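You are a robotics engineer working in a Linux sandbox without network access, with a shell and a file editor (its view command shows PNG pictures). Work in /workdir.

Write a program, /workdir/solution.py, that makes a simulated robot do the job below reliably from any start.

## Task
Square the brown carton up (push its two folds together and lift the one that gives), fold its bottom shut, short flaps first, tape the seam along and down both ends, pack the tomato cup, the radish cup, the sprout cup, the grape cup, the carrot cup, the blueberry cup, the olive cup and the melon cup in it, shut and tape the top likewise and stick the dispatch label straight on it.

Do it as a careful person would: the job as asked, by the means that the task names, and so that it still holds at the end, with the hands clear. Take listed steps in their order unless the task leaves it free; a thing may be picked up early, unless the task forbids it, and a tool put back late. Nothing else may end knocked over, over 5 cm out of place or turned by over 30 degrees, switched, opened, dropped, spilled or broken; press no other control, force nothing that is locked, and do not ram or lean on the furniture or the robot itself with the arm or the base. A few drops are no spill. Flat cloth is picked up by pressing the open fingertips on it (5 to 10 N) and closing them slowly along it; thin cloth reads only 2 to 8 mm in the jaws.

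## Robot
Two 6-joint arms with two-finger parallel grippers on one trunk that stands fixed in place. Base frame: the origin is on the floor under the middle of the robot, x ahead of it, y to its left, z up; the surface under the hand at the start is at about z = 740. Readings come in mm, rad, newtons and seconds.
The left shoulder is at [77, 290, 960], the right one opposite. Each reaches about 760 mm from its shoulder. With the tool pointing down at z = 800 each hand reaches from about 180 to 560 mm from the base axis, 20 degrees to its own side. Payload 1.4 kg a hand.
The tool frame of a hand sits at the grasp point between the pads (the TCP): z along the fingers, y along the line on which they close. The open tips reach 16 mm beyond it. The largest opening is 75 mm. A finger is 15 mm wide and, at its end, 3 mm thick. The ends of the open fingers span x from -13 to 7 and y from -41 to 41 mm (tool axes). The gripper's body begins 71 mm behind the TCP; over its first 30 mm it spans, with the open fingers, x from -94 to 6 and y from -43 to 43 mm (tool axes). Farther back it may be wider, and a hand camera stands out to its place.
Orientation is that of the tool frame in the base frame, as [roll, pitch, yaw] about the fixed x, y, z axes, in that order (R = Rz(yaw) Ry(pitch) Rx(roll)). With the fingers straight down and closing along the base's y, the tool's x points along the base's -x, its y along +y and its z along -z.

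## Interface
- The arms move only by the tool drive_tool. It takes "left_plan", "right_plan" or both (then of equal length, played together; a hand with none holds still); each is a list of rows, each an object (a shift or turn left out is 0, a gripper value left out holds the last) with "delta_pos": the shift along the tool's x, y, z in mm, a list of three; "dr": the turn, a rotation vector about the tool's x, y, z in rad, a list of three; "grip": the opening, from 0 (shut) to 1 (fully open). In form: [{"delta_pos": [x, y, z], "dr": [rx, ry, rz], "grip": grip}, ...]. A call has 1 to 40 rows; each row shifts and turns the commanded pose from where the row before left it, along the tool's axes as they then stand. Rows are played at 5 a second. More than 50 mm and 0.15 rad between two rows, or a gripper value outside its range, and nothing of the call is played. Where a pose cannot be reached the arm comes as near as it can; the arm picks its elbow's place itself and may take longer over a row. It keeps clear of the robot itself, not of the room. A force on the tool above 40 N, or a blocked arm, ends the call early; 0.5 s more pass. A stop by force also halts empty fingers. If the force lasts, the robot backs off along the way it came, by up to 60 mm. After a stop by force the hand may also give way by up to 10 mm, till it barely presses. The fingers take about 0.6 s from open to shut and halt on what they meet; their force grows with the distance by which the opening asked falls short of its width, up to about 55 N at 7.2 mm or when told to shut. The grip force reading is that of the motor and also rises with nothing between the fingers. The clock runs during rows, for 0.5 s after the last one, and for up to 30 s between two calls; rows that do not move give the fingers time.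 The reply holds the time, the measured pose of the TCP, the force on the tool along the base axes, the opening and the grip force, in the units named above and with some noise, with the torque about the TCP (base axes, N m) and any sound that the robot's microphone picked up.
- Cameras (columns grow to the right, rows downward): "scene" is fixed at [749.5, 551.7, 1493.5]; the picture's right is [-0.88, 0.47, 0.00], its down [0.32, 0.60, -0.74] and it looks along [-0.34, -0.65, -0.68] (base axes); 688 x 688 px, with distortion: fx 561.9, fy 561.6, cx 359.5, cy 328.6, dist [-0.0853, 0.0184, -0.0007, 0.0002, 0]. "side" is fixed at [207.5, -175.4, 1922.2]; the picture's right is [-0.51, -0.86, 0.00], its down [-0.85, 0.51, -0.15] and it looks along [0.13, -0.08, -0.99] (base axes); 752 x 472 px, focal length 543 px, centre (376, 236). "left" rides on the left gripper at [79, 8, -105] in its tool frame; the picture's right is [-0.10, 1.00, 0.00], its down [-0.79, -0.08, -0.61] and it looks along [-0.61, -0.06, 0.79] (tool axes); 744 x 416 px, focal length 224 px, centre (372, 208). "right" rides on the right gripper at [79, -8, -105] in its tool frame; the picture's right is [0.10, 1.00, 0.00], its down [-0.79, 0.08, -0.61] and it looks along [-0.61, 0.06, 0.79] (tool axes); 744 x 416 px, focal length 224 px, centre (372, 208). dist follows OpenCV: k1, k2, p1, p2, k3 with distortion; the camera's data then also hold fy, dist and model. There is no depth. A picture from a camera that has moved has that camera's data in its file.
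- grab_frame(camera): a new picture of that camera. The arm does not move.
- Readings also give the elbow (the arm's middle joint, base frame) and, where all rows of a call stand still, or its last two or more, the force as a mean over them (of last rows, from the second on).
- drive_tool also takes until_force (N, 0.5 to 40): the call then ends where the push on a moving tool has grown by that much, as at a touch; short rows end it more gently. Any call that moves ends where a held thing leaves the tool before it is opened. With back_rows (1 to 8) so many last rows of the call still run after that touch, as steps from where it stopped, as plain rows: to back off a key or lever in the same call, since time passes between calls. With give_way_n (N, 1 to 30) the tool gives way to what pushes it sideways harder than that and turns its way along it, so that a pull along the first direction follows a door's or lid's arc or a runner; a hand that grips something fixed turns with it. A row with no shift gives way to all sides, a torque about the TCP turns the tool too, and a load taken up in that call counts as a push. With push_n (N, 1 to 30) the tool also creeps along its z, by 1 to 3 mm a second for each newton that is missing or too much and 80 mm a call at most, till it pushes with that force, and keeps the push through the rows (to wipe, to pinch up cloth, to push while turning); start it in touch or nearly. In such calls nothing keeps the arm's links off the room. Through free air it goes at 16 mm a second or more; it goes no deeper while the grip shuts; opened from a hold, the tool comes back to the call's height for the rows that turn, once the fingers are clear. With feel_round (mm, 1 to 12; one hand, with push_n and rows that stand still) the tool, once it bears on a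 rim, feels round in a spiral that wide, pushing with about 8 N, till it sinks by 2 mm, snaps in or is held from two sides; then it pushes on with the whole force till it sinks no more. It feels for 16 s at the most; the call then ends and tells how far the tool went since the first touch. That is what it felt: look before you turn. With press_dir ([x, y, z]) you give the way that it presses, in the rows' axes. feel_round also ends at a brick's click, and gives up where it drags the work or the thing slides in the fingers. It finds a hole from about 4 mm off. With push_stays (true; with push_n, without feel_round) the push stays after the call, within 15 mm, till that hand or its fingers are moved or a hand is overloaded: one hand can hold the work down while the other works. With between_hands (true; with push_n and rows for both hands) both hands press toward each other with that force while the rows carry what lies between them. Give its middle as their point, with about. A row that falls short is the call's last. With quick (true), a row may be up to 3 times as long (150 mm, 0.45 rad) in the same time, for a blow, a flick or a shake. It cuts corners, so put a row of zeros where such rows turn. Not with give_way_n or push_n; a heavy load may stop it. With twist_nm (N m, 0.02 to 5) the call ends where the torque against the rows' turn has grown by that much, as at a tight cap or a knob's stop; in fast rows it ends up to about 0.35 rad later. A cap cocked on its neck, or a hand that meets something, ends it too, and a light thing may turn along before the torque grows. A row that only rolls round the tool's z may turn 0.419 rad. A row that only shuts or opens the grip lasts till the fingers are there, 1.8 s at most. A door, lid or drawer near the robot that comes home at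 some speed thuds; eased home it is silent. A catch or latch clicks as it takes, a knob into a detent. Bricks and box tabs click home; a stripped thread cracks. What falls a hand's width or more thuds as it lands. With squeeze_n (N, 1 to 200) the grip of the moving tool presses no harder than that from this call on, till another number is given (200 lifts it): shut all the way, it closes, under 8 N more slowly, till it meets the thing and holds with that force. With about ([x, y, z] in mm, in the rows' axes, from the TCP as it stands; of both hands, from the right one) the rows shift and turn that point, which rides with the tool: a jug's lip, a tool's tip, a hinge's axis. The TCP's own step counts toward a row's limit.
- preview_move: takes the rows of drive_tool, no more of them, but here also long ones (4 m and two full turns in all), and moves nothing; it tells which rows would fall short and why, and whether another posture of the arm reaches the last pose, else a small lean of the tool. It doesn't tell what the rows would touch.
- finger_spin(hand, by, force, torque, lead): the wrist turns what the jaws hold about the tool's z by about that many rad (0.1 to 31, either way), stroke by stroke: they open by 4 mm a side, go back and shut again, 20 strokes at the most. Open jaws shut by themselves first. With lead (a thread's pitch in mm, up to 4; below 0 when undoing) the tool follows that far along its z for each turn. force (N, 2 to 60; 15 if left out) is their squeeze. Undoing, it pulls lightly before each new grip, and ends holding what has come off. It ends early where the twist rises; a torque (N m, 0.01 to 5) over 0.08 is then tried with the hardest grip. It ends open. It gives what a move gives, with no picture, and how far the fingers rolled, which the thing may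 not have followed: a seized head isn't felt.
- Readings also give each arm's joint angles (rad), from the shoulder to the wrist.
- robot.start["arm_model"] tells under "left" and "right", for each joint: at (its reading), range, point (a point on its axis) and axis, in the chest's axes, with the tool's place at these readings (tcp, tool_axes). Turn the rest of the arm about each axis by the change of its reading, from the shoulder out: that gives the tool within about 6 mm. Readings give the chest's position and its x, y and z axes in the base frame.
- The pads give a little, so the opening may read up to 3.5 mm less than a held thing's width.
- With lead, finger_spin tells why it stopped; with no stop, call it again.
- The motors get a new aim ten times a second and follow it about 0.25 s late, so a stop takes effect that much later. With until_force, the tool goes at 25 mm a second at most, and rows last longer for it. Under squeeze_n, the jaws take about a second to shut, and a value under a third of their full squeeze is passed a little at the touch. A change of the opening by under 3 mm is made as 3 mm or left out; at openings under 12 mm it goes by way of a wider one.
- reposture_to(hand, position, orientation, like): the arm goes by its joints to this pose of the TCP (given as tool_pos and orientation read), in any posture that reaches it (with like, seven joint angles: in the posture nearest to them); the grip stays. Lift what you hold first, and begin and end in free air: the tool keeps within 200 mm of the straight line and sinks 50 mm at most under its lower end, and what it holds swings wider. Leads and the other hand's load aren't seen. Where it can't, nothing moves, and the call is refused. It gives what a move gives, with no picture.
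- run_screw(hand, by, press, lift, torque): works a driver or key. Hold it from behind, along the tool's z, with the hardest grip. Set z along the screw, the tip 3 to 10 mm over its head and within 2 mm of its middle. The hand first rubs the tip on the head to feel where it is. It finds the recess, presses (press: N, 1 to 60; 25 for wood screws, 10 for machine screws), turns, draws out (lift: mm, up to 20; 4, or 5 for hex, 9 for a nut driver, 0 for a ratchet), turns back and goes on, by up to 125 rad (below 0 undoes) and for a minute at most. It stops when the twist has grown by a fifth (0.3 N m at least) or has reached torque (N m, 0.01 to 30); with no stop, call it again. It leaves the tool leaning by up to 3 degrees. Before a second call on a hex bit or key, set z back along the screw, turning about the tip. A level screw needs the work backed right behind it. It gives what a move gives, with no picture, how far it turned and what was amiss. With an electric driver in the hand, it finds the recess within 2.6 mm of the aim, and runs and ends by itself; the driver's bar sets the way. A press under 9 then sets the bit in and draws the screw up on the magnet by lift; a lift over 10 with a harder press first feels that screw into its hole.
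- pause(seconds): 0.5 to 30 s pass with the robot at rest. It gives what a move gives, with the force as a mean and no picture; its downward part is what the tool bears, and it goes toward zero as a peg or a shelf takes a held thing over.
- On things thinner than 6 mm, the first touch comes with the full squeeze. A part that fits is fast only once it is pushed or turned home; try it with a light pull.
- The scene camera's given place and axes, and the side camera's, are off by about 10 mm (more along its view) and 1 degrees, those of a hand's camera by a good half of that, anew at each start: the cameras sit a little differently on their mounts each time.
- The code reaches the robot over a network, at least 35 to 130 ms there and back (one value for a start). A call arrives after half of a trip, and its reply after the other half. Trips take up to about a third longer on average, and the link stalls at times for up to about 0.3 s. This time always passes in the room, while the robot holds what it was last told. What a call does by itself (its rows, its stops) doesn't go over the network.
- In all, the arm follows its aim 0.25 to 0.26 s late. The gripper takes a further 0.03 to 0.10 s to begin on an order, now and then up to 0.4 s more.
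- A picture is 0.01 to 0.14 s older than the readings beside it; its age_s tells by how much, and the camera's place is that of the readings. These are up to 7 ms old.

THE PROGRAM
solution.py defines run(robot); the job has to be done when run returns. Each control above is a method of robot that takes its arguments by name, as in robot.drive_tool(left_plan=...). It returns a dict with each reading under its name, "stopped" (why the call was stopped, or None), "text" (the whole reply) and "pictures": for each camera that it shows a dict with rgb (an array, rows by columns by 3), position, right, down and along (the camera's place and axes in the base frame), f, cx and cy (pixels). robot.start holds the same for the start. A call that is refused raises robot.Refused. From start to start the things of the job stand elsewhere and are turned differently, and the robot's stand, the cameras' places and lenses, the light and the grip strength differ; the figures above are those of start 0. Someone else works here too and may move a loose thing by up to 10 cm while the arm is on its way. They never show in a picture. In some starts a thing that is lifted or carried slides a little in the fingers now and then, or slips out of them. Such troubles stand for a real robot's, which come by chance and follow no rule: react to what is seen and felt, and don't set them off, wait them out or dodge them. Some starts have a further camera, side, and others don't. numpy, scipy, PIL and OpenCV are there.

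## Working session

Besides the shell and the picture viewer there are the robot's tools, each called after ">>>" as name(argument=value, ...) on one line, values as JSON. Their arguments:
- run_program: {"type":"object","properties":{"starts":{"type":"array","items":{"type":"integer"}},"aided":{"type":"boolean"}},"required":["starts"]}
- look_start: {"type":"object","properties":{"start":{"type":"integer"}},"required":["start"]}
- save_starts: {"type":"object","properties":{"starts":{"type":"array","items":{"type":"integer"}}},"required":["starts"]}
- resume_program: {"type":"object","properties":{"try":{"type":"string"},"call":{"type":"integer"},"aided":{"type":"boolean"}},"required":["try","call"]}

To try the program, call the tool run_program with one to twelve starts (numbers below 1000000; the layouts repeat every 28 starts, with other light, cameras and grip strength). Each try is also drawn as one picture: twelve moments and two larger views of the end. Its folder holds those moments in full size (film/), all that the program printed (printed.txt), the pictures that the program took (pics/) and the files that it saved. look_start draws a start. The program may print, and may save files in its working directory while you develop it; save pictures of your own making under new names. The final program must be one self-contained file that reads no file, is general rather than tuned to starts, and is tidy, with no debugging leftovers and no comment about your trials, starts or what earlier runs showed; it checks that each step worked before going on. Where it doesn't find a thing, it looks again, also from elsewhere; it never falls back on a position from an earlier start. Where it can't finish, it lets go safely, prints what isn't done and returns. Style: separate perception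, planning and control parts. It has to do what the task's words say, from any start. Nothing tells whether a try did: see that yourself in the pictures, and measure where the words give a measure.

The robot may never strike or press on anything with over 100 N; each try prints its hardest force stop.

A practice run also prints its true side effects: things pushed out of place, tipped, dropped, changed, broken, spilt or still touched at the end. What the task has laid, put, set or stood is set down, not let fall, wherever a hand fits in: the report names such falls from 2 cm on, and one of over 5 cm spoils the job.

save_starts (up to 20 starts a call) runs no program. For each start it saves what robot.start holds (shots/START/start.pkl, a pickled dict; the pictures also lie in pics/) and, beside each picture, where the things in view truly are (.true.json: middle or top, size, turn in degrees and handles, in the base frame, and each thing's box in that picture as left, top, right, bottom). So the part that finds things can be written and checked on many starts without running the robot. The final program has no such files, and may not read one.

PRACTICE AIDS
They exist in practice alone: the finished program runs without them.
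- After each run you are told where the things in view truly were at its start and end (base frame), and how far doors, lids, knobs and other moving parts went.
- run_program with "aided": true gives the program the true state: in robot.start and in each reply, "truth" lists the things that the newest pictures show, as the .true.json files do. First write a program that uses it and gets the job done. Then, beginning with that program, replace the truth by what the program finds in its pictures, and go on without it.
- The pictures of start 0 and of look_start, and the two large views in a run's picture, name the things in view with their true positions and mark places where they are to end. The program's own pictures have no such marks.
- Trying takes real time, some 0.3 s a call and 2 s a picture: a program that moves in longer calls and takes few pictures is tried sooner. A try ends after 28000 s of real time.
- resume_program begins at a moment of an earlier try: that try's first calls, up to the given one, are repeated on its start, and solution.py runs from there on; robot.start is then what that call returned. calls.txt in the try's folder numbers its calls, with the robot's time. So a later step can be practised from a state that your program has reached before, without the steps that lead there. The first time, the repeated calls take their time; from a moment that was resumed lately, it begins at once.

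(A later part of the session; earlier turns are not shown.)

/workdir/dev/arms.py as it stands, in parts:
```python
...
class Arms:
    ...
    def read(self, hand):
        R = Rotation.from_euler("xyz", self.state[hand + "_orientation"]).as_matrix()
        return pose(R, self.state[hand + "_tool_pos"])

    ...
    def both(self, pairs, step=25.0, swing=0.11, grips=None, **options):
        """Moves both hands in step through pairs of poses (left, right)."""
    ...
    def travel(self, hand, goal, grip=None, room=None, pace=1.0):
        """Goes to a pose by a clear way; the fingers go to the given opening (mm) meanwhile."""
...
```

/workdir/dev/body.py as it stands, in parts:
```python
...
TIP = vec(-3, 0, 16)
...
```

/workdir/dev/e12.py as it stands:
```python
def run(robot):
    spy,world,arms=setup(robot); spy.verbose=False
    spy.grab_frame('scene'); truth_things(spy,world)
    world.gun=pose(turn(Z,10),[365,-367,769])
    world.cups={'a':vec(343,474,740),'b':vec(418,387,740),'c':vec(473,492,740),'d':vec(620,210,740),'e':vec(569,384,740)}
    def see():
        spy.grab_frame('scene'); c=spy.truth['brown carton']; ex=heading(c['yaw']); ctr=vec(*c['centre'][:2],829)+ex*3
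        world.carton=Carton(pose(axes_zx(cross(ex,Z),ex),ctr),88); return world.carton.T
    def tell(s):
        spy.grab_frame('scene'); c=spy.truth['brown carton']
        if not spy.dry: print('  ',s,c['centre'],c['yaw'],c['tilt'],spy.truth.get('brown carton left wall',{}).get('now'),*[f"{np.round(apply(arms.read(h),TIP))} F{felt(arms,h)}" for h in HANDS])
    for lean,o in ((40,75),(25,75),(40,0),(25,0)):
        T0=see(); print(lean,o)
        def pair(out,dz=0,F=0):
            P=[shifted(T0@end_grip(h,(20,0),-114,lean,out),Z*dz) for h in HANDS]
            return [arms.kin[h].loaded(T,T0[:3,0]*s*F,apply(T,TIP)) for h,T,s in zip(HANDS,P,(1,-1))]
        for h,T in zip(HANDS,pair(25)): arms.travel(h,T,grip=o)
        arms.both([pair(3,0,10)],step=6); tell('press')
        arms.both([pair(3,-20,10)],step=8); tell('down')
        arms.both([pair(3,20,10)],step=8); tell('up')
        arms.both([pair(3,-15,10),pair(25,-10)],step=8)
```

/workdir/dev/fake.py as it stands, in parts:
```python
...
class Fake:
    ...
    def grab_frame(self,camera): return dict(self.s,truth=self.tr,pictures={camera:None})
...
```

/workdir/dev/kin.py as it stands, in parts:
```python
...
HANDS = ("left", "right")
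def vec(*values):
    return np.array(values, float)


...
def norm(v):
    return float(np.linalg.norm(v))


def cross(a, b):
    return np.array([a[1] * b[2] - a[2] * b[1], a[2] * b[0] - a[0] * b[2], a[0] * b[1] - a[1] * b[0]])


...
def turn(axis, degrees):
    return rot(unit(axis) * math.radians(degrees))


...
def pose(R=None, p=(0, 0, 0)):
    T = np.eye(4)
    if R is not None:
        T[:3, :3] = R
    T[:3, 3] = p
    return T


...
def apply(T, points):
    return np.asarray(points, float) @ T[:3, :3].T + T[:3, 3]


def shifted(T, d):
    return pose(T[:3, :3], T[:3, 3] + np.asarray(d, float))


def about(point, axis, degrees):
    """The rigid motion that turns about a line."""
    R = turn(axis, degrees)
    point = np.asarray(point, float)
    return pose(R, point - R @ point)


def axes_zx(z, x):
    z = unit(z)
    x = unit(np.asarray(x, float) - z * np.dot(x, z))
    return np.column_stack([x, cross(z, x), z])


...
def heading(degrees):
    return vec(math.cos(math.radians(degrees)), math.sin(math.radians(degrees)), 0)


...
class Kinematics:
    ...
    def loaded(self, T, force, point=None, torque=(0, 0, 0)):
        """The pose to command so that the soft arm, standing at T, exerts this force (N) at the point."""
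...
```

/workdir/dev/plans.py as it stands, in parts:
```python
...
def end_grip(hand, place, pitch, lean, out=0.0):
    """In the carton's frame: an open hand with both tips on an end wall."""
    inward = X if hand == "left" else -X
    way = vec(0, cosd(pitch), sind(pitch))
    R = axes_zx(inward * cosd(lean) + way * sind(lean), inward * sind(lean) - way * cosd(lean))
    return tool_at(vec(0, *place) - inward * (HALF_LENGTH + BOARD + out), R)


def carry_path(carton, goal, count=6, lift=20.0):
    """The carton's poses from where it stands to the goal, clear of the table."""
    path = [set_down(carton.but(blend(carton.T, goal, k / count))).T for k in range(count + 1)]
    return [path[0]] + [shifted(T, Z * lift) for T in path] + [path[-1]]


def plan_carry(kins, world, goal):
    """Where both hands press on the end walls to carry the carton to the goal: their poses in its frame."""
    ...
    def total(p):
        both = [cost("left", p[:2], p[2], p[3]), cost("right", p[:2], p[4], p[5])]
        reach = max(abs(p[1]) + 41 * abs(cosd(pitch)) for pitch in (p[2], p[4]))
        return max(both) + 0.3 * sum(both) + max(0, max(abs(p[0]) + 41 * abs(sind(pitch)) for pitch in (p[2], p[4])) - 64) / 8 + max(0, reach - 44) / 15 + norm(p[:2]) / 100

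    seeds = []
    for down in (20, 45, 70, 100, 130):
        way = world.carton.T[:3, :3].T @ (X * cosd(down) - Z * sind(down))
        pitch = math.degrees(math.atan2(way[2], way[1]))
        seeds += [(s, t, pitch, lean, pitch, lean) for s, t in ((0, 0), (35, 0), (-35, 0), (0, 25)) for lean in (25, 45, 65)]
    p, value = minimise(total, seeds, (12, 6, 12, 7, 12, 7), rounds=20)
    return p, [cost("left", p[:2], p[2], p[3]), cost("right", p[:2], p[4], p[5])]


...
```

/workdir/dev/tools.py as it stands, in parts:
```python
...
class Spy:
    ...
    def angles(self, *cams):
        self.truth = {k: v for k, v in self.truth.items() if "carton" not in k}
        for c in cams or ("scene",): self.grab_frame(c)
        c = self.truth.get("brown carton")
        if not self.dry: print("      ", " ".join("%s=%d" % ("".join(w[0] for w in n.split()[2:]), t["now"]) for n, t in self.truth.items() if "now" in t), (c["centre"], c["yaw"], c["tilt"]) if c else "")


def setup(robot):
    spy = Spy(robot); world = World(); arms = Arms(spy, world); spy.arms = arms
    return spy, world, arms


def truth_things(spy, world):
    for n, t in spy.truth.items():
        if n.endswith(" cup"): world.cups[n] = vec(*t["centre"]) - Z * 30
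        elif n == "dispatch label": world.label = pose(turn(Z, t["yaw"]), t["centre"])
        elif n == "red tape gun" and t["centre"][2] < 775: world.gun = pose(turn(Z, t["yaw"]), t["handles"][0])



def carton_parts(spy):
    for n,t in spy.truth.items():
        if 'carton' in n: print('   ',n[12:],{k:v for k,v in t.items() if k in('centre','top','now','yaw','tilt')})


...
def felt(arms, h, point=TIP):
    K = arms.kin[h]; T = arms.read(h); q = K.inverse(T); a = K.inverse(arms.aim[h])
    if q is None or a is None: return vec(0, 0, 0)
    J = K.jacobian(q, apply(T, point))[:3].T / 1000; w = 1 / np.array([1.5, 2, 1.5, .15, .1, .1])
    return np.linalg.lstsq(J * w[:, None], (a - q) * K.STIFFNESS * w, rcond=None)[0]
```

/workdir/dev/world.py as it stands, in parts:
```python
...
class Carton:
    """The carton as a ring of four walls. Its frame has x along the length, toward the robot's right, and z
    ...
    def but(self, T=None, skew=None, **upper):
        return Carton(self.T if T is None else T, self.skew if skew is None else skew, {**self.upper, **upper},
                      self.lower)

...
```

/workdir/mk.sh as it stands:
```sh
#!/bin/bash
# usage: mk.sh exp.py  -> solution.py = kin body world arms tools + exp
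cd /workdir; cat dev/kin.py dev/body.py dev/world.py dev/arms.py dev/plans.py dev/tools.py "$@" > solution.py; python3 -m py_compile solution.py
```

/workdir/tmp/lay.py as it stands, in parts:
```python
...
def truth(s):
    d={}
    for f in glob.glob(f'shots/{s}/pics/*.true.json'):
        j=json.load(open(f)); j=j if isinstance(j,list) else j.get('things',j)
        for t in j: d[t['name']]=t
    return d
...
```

```bash
cd /workdir; python3 - <<'E'
s=open('dev/e12.py').read()
a=s.index("    for lean,o in")
s=s[:a]+'''    for lean,F0 in ((42,10),(20,10),(36,10),(28,10),(42,5),(20,18),(36,18),(28,18),(44,10),(32,10)):
        T0=see()
        def pair(out,dz=0,F=0):
            P=[shifted(T0@end_grip(h,(20,0),-114,lean,out),Z*dz) for h in HANDS]
            return [arms.kin[h].loaded(T,T0[:3,0]*s*F,apply(T,TIP)) for h,T,s in zip(HANDS,P,(1,-1))]
        try:
            for h,T in zip(HANDS,pair(25)): arms.travel(h,T,grip=75)
        except Trouble as e: print(lean,e); continue
        arms.both([pair(3,0,F0)],step=6); z=[apply(arms.read(h),TIP)[2] for h in HANDS]
        arms.both([pair(3,-18,F0)],step=8)
        print(lean,F0,*[f"slid {z[k]-apply(arms.read(h),TIP)[2]:.0f} F{felt(arms,h)} lean {math.degrees(math.acos(abs(arms.read(h)[:3,2]@T0[:3,0]))):.0f}" for k,h in enumerate(HANDS)])
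        arms.both([pair(3,-5,F0),pair(25,-5)],step=8)
'''
open('dev/e12.py','w').write(s)
E
./mk.sh dev/e12.py
```

```text
(no output)
```

>>> resume_program(try="037_start11", call=70, aided=true)

```text
start 11: the program ran to its end; ended at 176 s after 61 calls; force stops 0; side effects: none; picture: runs/039_start11/film.png
truly, at the start (base frame, mm): brown carton middle [435.0, 65.0, 742.0], turned -90.0 degrees; tomato cup middle [408.0, 251.0, 770.0], turned 72.0 degrees; brown carton inside top [393.0, 65.0, 828.0], turned -90.0 degrees; radish cup middle [323.0, -532.0, 770.0], turned 174.0 degrees; sprout cup middle [404.0, 373.0, 770.0], turned 97.0 degrees; grape cup middle [504.0, 273.0, 770.0], turned 157.0 degrees; carrot cup middle [660.0, 352.0, 770.0], turned 110.0 degrees; blueberry cup middle [569.0, 384.0, 770.0], turned 164.0 degrees; olive cup middle [620.0, 210.0, 770.0], turned -94.0 degrees; melon cup middle [778.0, 278.0, 770.0], turned -145.0 degrees; dispatch label middle [510.0, -475.0, 815.0], turned -90.0 degrees; brown carton back bottom flap middle [344.0, -105.0, 752.0], turned to 0.0 degrees (shut 90.0, open 0.0); brown carton front bottom flap middle [344.0, 65.0, 742.0], turned to 0.0 degrees (shut 90.0, open 0.0); brown carton left bottom flap middle [348.0, 105.0, 749.0], turned to 0.0 degrees (shut 90.0, open 0.0); brown carton back wall middle [435.0, -105.0, 752.0], turned to 178.0 degrees (shut 90.0, open 0.0); brown carton left wall middle [435.0, 105.0, 749.0], turned to 2.0 degrees (shut 90.0, open 0.0)
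truly, at the end (base frame, mm): brown carton middle [506.0, 54.0, 742.0], turned -81.0 degrees; tomato cup middle [346.0, 475.0, 770.0], turned 82.0 degrees; radish cup middle [323.0, -532.0, 770.0], turned 174.0 degrees; sprout cup middle [414.0, 380.0, 770.0], turned 100.0 degrees; grape cup middle [475.0, 489.0, 770.0], turned 155.0 degrees; carrot cup middle [660.0, 352.0, 770.0], turned 110.0 degrees; blueberry cup middle [569.0, 384.0, 770.0], turned 164.0 degrees; olive cup middle [632.0, 220.0, 770.0], turned -88.0 degrees; melon cup middle [778.0, 278.0, 770.0], turned -145.0 degrees; dispatch label middle [510.0, -475.0, 815.0], turned -90.0 degrees; brown carton right wall middle [527.0, -79.0, 828.0], turned to 85.1 degrees (shut 90.0, open 0.0); brown carton left wall middle [487.0, 172.0, 829.0], turned to 85.1 degrees (shut 90.0, open 0.0); brown carton right bottom flap middle [441.0, -93.0, 828.0], turned to -0.0 degrees (shut 90.0, open 0.0); brown carton right top flap middle [613.0, -65.0, 828.0], turned to 0.1 degrees (shut 90.0, open 0.0); brown carton left bottom flap middle [400.0, 158.0, 829.0], turned to 0.0 degrees (shut 90.0, open 0.0); brown carton left top flap middle [573.0, 185.0, 828.0], turned to 1.2 degrees (shut 90.0, open 0.0)
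truly, parts that move: brown carton back bottom flap turns from 90 (shut) to 0 (open) degrees: 0 at the start, 0 to 0 on the way, 0 at the end; brown carton front bottom flap turns from 90 (shut) to 0 (open) degrees: 0 at the start, 0 to 0.5 on the way, 0.5 at the end; brown carton left bottom flap turns from 90 (shut) to 0 (open) degrees: 0 at the start, 0 to 0 on the way, 0 at the end; brown carton back wall turns from 90 (shut) to 0 (open) degrees: 178 at the start, 92.4 to 178 on the way, 96.3 at the end; brown carton left wall turns from 90 (shut) to 0 (open) degrees: 2 at the start, 2 to 90.8 on the way, 85.1 at the end; brown carton right wall turns from 90 (shut) to 0 (open) degrees: 87.6 at the start, 83.7 to 90.7 on the way, 85.1 at the end; brown carton right bottom flap turns from 90 (shut) to 0 (open) degrees: -0 at the start, -0 to -0 on the way, -0 at the end; brown carton right top flap turns from 90 (shut) to 0 (open) degrees: 0.1 at the start, 0.1 to 0.1 on the way, 0.1 at the end
42 10 slid 5 F[  1.6 -10.7  -6.9] lean 38 slid 19 F[ 2.  14.9 -0.4] lean 44
20 10 slid 7 F[-2.9 -8.5 -9.7] lean 17 slid 5 F[  0.3  11.6 -10.5] lean 17
36 10 slid 2 F[  2.2 -12.5  -9.4] lean 32 slid 2 F[ 2.8 17.3 -7. ] lean 35
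28 10 slid 4 F[  0.5 -11.9 -10.7] lean 24 slid 2 F[  1.6  15.9 -11. ] lean 25
42 5 slid 19 F[-0.8 -4.8  0. ] lean 43 slid 18 F[-1.3  5.3  0.3] lean 43
20 18 slid 4 F[ -2.9 -13.3 -15.7] lean 16 slid 4 F[ -2.   14.9 -11.1] lean 16
36 18 slid 1 F[  4.3 -19.6  -9.7] lean 31 slid 2 F[-1.8 19.5 -7.5] lean 35
28 18 slid 2 F[  3.5 -18.4 -10.8] lean 23 slid 3 F[ -2.4  18.3 -10.6] lean 24
44 10 slid 19 F[  1.3 -10.8  -0.8] lean 44 slid 17 F[-3.1  8.7 -0.1] lean 45
32 10 slid 2 F[  4.9 -13.1  -9.3] lean 28 slid 4 F[-0.8 13.5 -9.3] lean 29
```

```bash
cd /workdir
python3 mont.py 37 scene 3 1.25 4:7 250,200,520,520
```

```text
runs/037_start11 3 (400, 1014, 3)
```

View /workdir/tmp/m.png

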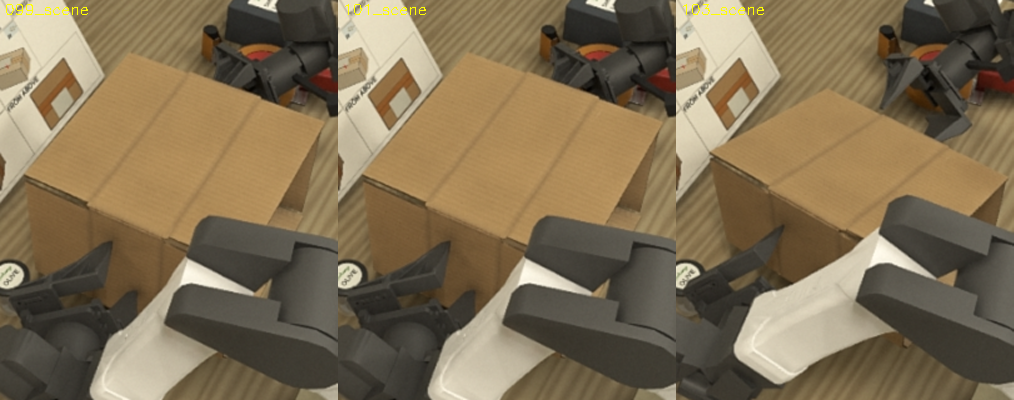

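```bash
cd /workdir; python3 - <<'E'
s=open('dev/plans.py').read()
s=s.replace("for lean in (25, 45, 65)]","for lean in (15, 25)]").replace("+ norm(p[:2]) / 100","+ norm(p[:2]) / 100 + max(0, p[3] - 26, p[5] - 26) / 5")
open('dev/plans.py','w').write(s)
E
cat > dev/e11.py <<'E'


def carry(spy, world, arms, goal, F=11):
    p,c=plan_carry(arms.kin,world,goal); print(p,np.round(c,2).tolist())
    path=carry_path(world.carton,goal,6)
    def pair(T,out=0,F=0):
        P=[T@end_grip(h,p[:2],pitch,lean,out) for h,(pitch,lean) in zip(HANDS,(p[2:4],p[4:6]))]
        return [arms.kin[h].loaded(A,T[:3,0]*s*F,apply(A,TIP)) for h,A,s in zip(HANDS,P,(1,-1))]
    def tell(s):
        spy.grab_frame('scene'); c=spy.truth['brown carton']
        if not spy.dry: print('  ',s,c['centre'],c['yaw'],c['tilt'],spy.truth.get('brown carton left wall',{}).get('now'),*[f"{np.round(apply(arms.read(h),TIP))} F{felt(arms,h)}" for h in HANDS])
    for h,T in zip(HANDS,pair(path[0],25)): arms.travel(h,T,grip=75)
    arms.both([pair(path[0],2,F)],step=6); tell('press')
    for k,T in enumerate(path[1:]):
        arms.both([pair(T,2,F)],step=8,swing=0.06); tell(k)
    arms.both([pair(path[-1],25)],step=8); spy.angles('scene','side')
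    world.carton=world.carton.but(path[-1])


def run(robot):
    spy,world,arms=setup(robot); spy.verbose=False
    spy.grab_frame('scene'); truth_things(spy,world)
    world.gun=pose(turn(Z,10),[365,-367,769])
    world.cups={'a':vec(343,474,740),'b':vec(418,387,740),'c':vec(473,492,740),'d':vec(620,210,740),'e':vec(569,384,740)}
    c=spy.truth['brown carton']; ex=heading(c['yaw'])
    world.carton=Carton(pose(axes_zx(cross(ex,Z),ex),vec(*c['centre'][:2],829)+ex*3),88)
    carry(spy,world,arms,pose(turn(Z,-90),[390,30,874]))
    carton_parts(spy)
E
./mk.sh dev/e11.py; python3 dev/fake.py 37 70 | head -3
```

```text
[  15.5   -7.6 -115.7   25.7 -120.3   23.8] [0.47, 0.29]
     {'centre': [450.0, 59.0, 742.0], 'yaw': -93.0, 'tilt': 0}
     right wall {'centre': [443.0, -77.0, 828.0], 'now': 83.7}
```

>>> resume_program(try="037_start11", call=70, aided=true)

```text
start 11: the program ran to its end; ended at 118 s after 24 calls; force stops 0; side effects: cup carton right top is still touched; picture: runs/040_start11/film.png
truly, at the start (base frame, mm): brown carton middle [435.0, 65.0, 742.0], turned -90.0 degrees; tomato cup middle [408.0, 251.0, 770.0], turned 72.0 degrees; brown carton inside top [393.0, 65.0, 828.0], turned -90.0 degrees; radish cup middle [323.0, -532.0, 770.0], turned 174.0 degrees; sprout cup middle [404.0, 373.0, 770.0], turned 97.0 degrees; grape cup middle [504.0, 273.0, 770.0], turned 157.0 degrees; carrot cup middle [660.0, 352.0, 770.0], turned 110.0 degrees; blueberry cup middle [569.0, 384.0, 770.0], turned 164.0 degrees; olive cup middle [620.0, 210.0, 770.0], turned -94.0 degrees; melon cup middle [778.0, 278.0, 770.0], turned -145.0 degrees; dispatch label middle [510.0, -475.0, 815.0], turned -90.0 degrees; brown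 carton back bottom flap middle [344.0, -105.0, 752.0], turned to 0.0 degrees (shut 90.0, open 0.0); brown carton front bottom flap middle [344.0, 65.0, 742.0], turned to 0.0 degrees (shut 90.0, open 0.0); brown carton left bottom flap middle [348.0, 105.0, 749.0], turned to 0.0 degrees (shut 90.0, open 0.0); brown carton back wall middle [435.0, -105.0, 752.0], turned to 178.0 degrees (shut 90.0, open 0.0); brown carton left wall middle [435.0, 105.0, 749.0], turned to 2.0 degrees (shut 90.0, open 0.0)
truly, at the end (base frame, mm): brown carton middle [408.0, 26.0, 745.0], turned -89.0 degrees; tomato cup middle [346.0, 475.0, 770.0], turned 82.0 degrees; radish cup middle [323.0, -532.0, 770.0], turned 174.0 degrees; sprout cup middle [414.0, 380.0, 770.0], turned 100.0 degrees; grape cup middle [475.0, 489.0, 770.0], turned 155.0 degrees; carrot cup middle [660.0, 352.0, 770.0], turned 110.0 degrees; blueberry cup middle [569.0, 384.0, 770.0], turned 164.0 degrees; olive cup middle [620.0, 210.0, 770.0], turned -94.0 degrees; melon cup middle [778.0, 278.0, 770.0], turned -145.0 degrees; dispatch label middle [510.0, -475.0, 815.0], turned -90.0 degrees; brown carton left wall middle [411.0, 145.0, 832.0], turned to 84.4 degrees (shut 90.0, open 0.0); brown carton right wall middle [418.0, -109.0, 831.0], turned to 84.4 degrees (shut 90.0, open 0.0); brown carton left top flap middle [499.0, 146.0, 825.0], turned to 1.5 degrees (shut 90.0, open 0.0); brown carton left bottom flap middle [324.0, 143.0, 839.0], turned to 0.0 degrees (shut 90.0, open 0.0); brown carton right top flap middle [505.0, -106.0, 825.0], turned to 0.3 degrees (shut 90.0, open 0.0); brown carton back wall middle [421.0, 10.0, 918.0], turned to 95.6 degrees (shut 90.0, open 0.0)
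truly, parts that move: brown carton back bottom flap turns from 90 (shut) to 0 (open) degrees: 0 at the start, 0 to 0 on the way, 0 at the end; brown carton front bottom flap turns from 90 (shut) to 0 (open) degrees: 0 at the start, 0 to 0.5 on the way, 0.5 at the end; brown carton left bottom flap turns from 90 (shut) to 0 (open) degrees: 0 at the start, 0 to 0 on the way, 0 at the end; brown carton back wall turns from 90 (shut) to 0 (open) degrees: 178 at the start, 69.4 to 178 on the way, 95.6 at the end; brown carton left wall turns from 90 (shut) to 0 (open) degrees: 2 at the start, 2 to 111.6 on the way, 84.4 at the end; brown carton right wall turns from 90 (shut) to 0 (open) degrees: 87.6 at the start, 83.7 to 111.6 on the way, 84.4 at the end; brown carton right bottom flap turns from 90 (shut) to 0 (open) degrees: -0 at the start, -0 to -0 on the way, -0 at the end; brown carton right top flap turns from 90 (shut) to 0 (open) degrees: 0.1 at the start, -0.5 to 0.3 on the way, 0.3 at the end
[  13.8   -8.  -115.8   25.6 -119.7   25. ] [0.48, 0.31]
   press [453.0, 58.0, 742.0] -93.0 0 90.6 [462. 186. 848.] F[  0.  -11.7  -1.3] [447. -75. 846.] F[ 2.6 14.2 -1.5]
   0 [458.0, 58.0, 758.0] -92.0 0 90.1 [465. 185. 865.] F[-0.7 -9.5  0.1] [452. -76. 863.] F[ 0.8 12.6 -0.5]
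   1 [438.0, 50.0, 769.0] -95.0 12 104.5 [455. 180. 898.] F[  3.  -10.6  -0.2] [442. -77. 894.] F[0.2 7.2 0.1]
   2 [432.0, 38.0, 777.0] -95.0 16 111.6 [445. 171. 919.] F[ 0.9 -3.2 -0.5] [433. -79. 920.] F[ 1.3  4.6 -0.4]
   3 [427.0, 31.0, 775.0] -93.0 15 110.6 [436. 167. 930.] F[ 1.7 -4.2 -0.9] [426. -83. 931.] F[ 0.6  3.  -0.1]
   4 [415.0, 25.0, 765.0] -91.0 11 104.8 [428. 164. 930.] F[ 1.2 -4.8 -1.3] [420. -88. 929.] F[2.1 5.3 0. ]
   5 [410.0, 24.0, 769.0] -90.0 13 106.8 [418. 160. 918.] F[ 1.1 -5.8 -2.1] [416. -90. 931.] F[-0.1  4.1 -5.2]
   6 [409.0, 22.0, 774.0] -89.0 15 109.3 [407. 156. 895.] F[ 1.3 -5.  -2.4] [420. -93. 932.] F[  5.6   6.7 -17.4]
   7 [408.0, 22.0, 774.0] -89.0 15 109.6 [404. 156. 875.] F[ 1.5 -4.5 -2.4] [424. -92. 929.] F[ 12.    7.5 -25.2]
       lw=84 rw=84 ltf=1 lbf=0 rtf=0 bw=95 ([408.0, 26.0, 745.0], -89.0, 4)
     {'centre': [408.0, 26.0, 745.0], 'yaw': -89.0, 'tilt': 4}
     left wall {'centre': [411.0, 145.0, 832.0], 'now': 84.4}
     right wall {'centre': [418.0, -109.0, 831.0], 'now': 84.4}
     left top flap {'centre': [499.0, 146.0, 825.0], 'now': 1.5}
     left bottom flap {'centre': [324.0, 143.0, 839.0], 'now': 0.0}
     right top flap {'centre': [505.0, -106.0, 825.0], 'now': 0.3}
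     back wall {'centre': [421.0, 10.0, 918.0], 'now': 95.6}
```

```bash
cd /workdir; cat > dev/e12.py <<'E'


def run(robot):
    spy,world,arms=setup(robot); spy.verbose=False
    spy.grab_frame('scene'); truth_things(spy,world)
    world.gun=pose(turn(Z,10),[365,-367,769])
    world.cups={'a':vec(343,474,740),'b':vec(418,387,740),'c':vec(473,492,740),'d':vec(620,210,740),'e':vec(569,384,740)}
    def see():
        spy.grab_frame('scene'); c=spy.truth['brown carton']; ex=heading(c['yaw']); ctr=vec(*c['centre'][:2],829)+ex*3
        world.carton=Carton(pose(axes_zx(cross(ex,Z),ex),ctr),88); return world.carton.T
    def tell(s):
        spy.grab_frame('scene'); c=spy.truth['brown carton']; w=lambda n:spy.truth.get('brown carton %s wall'%n,{}).get('centre',[0,0,0])
        if not spy.dry: print('  ',s,c['yaw'],c['tilt'],spy.truth.get('brown carton left wall',{}).get('now'),*[f"{np.round(apply(arms.read(h),TIP)-w(h))} F{felt(arms,h)[1]:.0f} M{np.round(arms.state[h+'_moment'],1)}" for h in HANDS])
        return abs(spy.truth.get('brown carton left wall',{}).get('now',90)-90)>9
    for tilt in (0,5,-5):
        T0=see(); print(tilt)
        def pair(out,d=(0,0,0),r=0,F=0):
            T=shifted(T0@pose(turn(X,-r)),d)
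            P=[T@end_grip(h,(10,0),-116,24,out) for h in HANDS]
            P[1]=about(apply(P[1],TIP),X,tilt)@P[1]
            return [arms.kin[h].loaded(A,T0[:3,0]*s*F,apply(A,TIP)) for h,A,s in zip(HANDS,P,(1,-1))]
        for h,T in zip(HANDS,pair(25)): arms.travel(h,T,grip=75)
        arms.both([pair(2,F=11)],step=6); tell('press')
        arms.both([pair(2,(0,0,60),0,11)],step=10); tell('lift')
        arms.both([pair(2,(-40,0,60),0,11)],step=10); tell('carry')
        for r in (4,8,12,18,25):
            arms.both([pair(2,(-40,0,70),r,11)],swing=0.04)
            if tell(r): break
        arms.both([pair(2,(-20,0,50),0,11),pair(2,(-10,0,15),0,8),pair(25,(-10,0,10))],step=10)
E
./mk.sh dev/e12.py; python3 dev/fake.py 37 70
```

```text
0
5
 24 113.3 run>:825         R[ 433 -111  842] e[0 0 0] a0 F[0 0 0] o75.0 !! right margin 0.04 q=[0.06, 0.99, 2.29, -1.49, 0.5, 1.84]
 25 115.0 run:826          L[443 193 846] e[0 0 0] a0 F[0 0 0] o75.0 R[427 -81 843] e[0 0 0] a0 F[0 0 0] o75.0 !! right margin 0.03 q=[0.14, 0.99, 2.27, -1.51, 0.54, 1.86]
 27 116.9 run:827          L[443 193 906] e[0 0 0] a0 F[0 0 0] o75.0 R[427 -81 903] e[0 0 0] a0 F[0 0 0] o75.0 !! right margin 0.05 q=[0.14, 0.74, 2.35, -1.33, 0.54, 1.86]
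 29 118.2 run:828          L[403 194 906] e[0 0 0] a0 F[0 0 0] o75.0 R[387 -82 903] e[0 0 0] a0 F[0 0 0] o75.0 !! right margin 0.07 q=[0.16, 0.7, 2.52, -1.47, 0.55, 1.87]
 39 123.3 run:830          L[411 194 919] e[0 0 0] a0 F[0 0 0] o75.0 R[395 -83 917] e[0 0 0] a0 F[0 0 0] o75.0 !! right margin 0.07 q=[0.15, 0.53, 2.45, -0.9, 0.48, 1.99]
 41 126.2 run:832          L[440 224 853] e[0 0 0] a0 F[0 0 0] o75.0 R[ 423 -111  852] e[0 0 0] a0 F[0 0 0] o75.0 !! right margin 0.03 q=[0.06, 0.94, 2.35, -1.5, 0.5, 1.84]
-5
```

>>> resume_program(try="037_start11", call=70, aided=true)

```text
start 11: the program crashed; ended at 113 s after 19 calls; force stops 0; side effects: cup carton right is still touched; picture: runs/041_start11/film.png
truly, at the start (base frame, mm): brown carton middle [435.0, 65.0, 742.0], turned -90.0 degrees; tomato cup middle [408.0, 251.0, 770.0], turned 72.0 degrees; brown carton inside top [393.0, 65.0, 828.0], turned -90.0 degrees; radish cup middle [323.0, -532.0, 770.0], turned 174.0 degrees; sprout cup middle [404.0, 373.0, 770.0], turned 97.0 degrees; grape cup middle [504.0, 273.0, 770.0], turned 157.0 degrees; carrot cup middle [660.0, 352.0, 770.0], turned 110.0 degrees; blueberry cup middle [569.0, 384.0, 770.0], turned 164.0 degrees; olive cup middle [620.0, 210.0, 770.0], turned -94.0 degrees; melon cup middle [778.0, 278.0, 770.0], turned -145.0 degrees; dispatch label middle [510.0, -475.0, 815.0], turned -90.0 degrees; brown carton back bottom flap middle [344.0, -105.0, 752.0], turned to 0.0 degrees (shut 90.0, open 0.0); brown carton front bottom flap middle [344.0, 65.0, 742.0], turned to 0.0 degrees (shut 90.0, open 0.0); brown carton left bottom flap middle [348.0, 105.0, 749.0], turned to 0.0 degrees (shut 90.0, open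 0.0); brown carton back wall middle [435.0, -105.0, 752.0], turned to 178.0 degrees (shut 90.0, open 0.0); brown carton left wall middle [435.0, 105.0, 749.0], turned to 2.0 degrees (shut 90.0, open 0.0)
truly, at the end (base frame, mm): brown carton middle [435.0, 57.0, 742.0], turned -96.0 degrees; tomato cup middle [346.0, 475.0, 770.0], turned 82.0 degrees; radish cup middle [323.0, -532.0, 770.0], turned 174.0 degrees; sprout cup middle [414.0, 380.0, 770.0], turned 100.0 degrees; grape cup middle [475.0, 489.0, 770.0], turned 155.0 degrees; carrot cup middle [660.0, 352.0, 770.0], turned 110.0 degrees; blueberry cup middle [569.0, 384.0, 770.0], turned 164.0 degrees; olive cup middle [620.0, 210.0, 770.0], turned -94.0 degrees; melon cup middle [778.0, 278.0, 770.0], turned -145.0 degrees; dispatch label middle [510.0, -475.0, 815.0], turned -90.0 degrees; brown carton right wall middle [421.0, -78.0, 828.0], turned to 84.6 degrees (shut 90.0, open 0.0); brown carton left wall middle [447.0, 175.0, 828.0], turned to 84.6 degrees (shut 90.0, open 0.0); brown carton right top flap middle [508.0, -86.0, 828.0], turned to 0.5 degrees (shut 90.0, open 0.0); brown carton left top flap middle [533.0, 165.0, 828.0], turned to 1.1 degrees (shut 90.0, open 0.0); brown carton left bottom flap middle [360.0, 183.0, 828.0], turned to 0.0 degrees (shut 90.0, open 0.0); brown carton right bottom flap middle [334.0, -69.0, 828.0], turned to -0.0 degrees (shut 90.0, open 0.0)
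truly, parts that move: brown carton back bottom flap turns from 90 (shut) to 0 (open) degrees: 0 at the start, 0 to 0 on the way, 0 at the end; brown carton front bottom flap turns from 90 (shut) to 0 (open) degrees: 0 at the start, 0 to 0.5 on the way, 0.5 at the end; brown carton left bottom flap turns from 90 (shut) to 0 (open) degrees: 0 at the start, 0 to 0 on the way, 0 at the end; brown carton back wall turns from 90 (shut) to 0 (open) degrees: 178 at the start, 92.4 to 178 on the way, 96.3 at the end; brown carton left wall turns from 90 (shut) to 0 (open) degrees: 2 at the start, 2 to 105.7 on the way, 84.6 at the end; brown carton right wall turns from 90 (shut) to 0 (open) degrees: 87.6 at the start, 83.7 to 105.7 on the way, 84.6 at the end; brown carton right bottom flap turns from 90 (shut) to 0 (open) degrees: -0 at the start, -0 to -0 on the way, -0 at the end; brown carton right top flap turns from 90 (shut) to 0 (open) degrees: 0.1 at the start, 0.1 to 0.5 on the way, 0.5 at the end
0
   press -93.0 0 90.7 [-5.  1. 15.] F-12 M[ 0.5  0.1 -0.3] [-7. -8. 14.] F14 M[-0.3  0.1  0.2]
   lift -93.0 0 90.5 [-4.  0. 16.] F-10 M[ 0.2 -0.1 -0.2] [-7. -7. 15.] F12 M[-0.1 -0.1  0. ]
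   carry -93.0 1 90.8 [-5.  2. 15.] F-10 M[0.2 0.  0. ] [-7. -8. 16.] F15 M[ 0.   0.  -0.1]
   4 -92.0 4 91.0 [-4.  1. 13.] F-12 M[ 0.1  0.  -0.2] [-6. -8. 14.] F14 M[-0.1 -0.1 -0.1]
   8 -92.0 8 91.5 [-3.  2. 12.] F-10 M[ 0.2  0.  -0.2] [-6. -8. 14.] F14 M[-0.2 -0.2 -0. ]
   12 -92.0 17 105.7 [1. 3. 8.] F-3 M[0.1 0.  0. ] [ -9. -10.  74.] F8 M[-0.2 -0.1  0. ]
5
Traceback (most recent call last):
  File "solution.py", line 825, in run
    for h,T in zip(HANDS,pair(25)): arms.travel(h,T,grip=75)
                                    ~~~~~~~~~~~^^^^^^^^^^^^^
  File "solution.py", line 595, in travel
    raise Trouble("a pose is out of the %s arm's reach" % hand)
<run_path>.Trouble: a pose is out of the right arm's reach
```

```bash
cd /workdir; ls; ls dev; wc -l dev/*.py
```

```text
__pycache__
dev
film.py
mk.sh
mont.py
pics
runs
shots
solution.py
start0
tmp
arms.py
body.py
cam.py
ctl.py
e1.py
e10.py
e11.py
e12.py
e2.py
e3.py
e4.py
e5.py
e6.py
e7.py
e8.py
e9.py
fake.py
kin.py
plans.py
t0.py
tools.py
world.py
  118 dev/arms.py
  179 dev/body.py
   21 dev/cam.py
  241 dev/ctl.py
   20 dev/e1.py
   41 dev/e10.py
   28 dev/e11.py
   29 dev/e12.py
   19 dev/e2.py
   11 dev/e3.py
   16 dev/e4.py
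   19 dev/e5.py
   14 dev/e6.py
   18 dev/e7.py
   31 dev/e8.py
   28 dev/e9.py
   37 dev/fake.py
  218 dev/kin.py
   92 dev/plans.py
   46 dev/t0.py
   91 dev/tools.py
  105 dev/world.py
 1422 total
```

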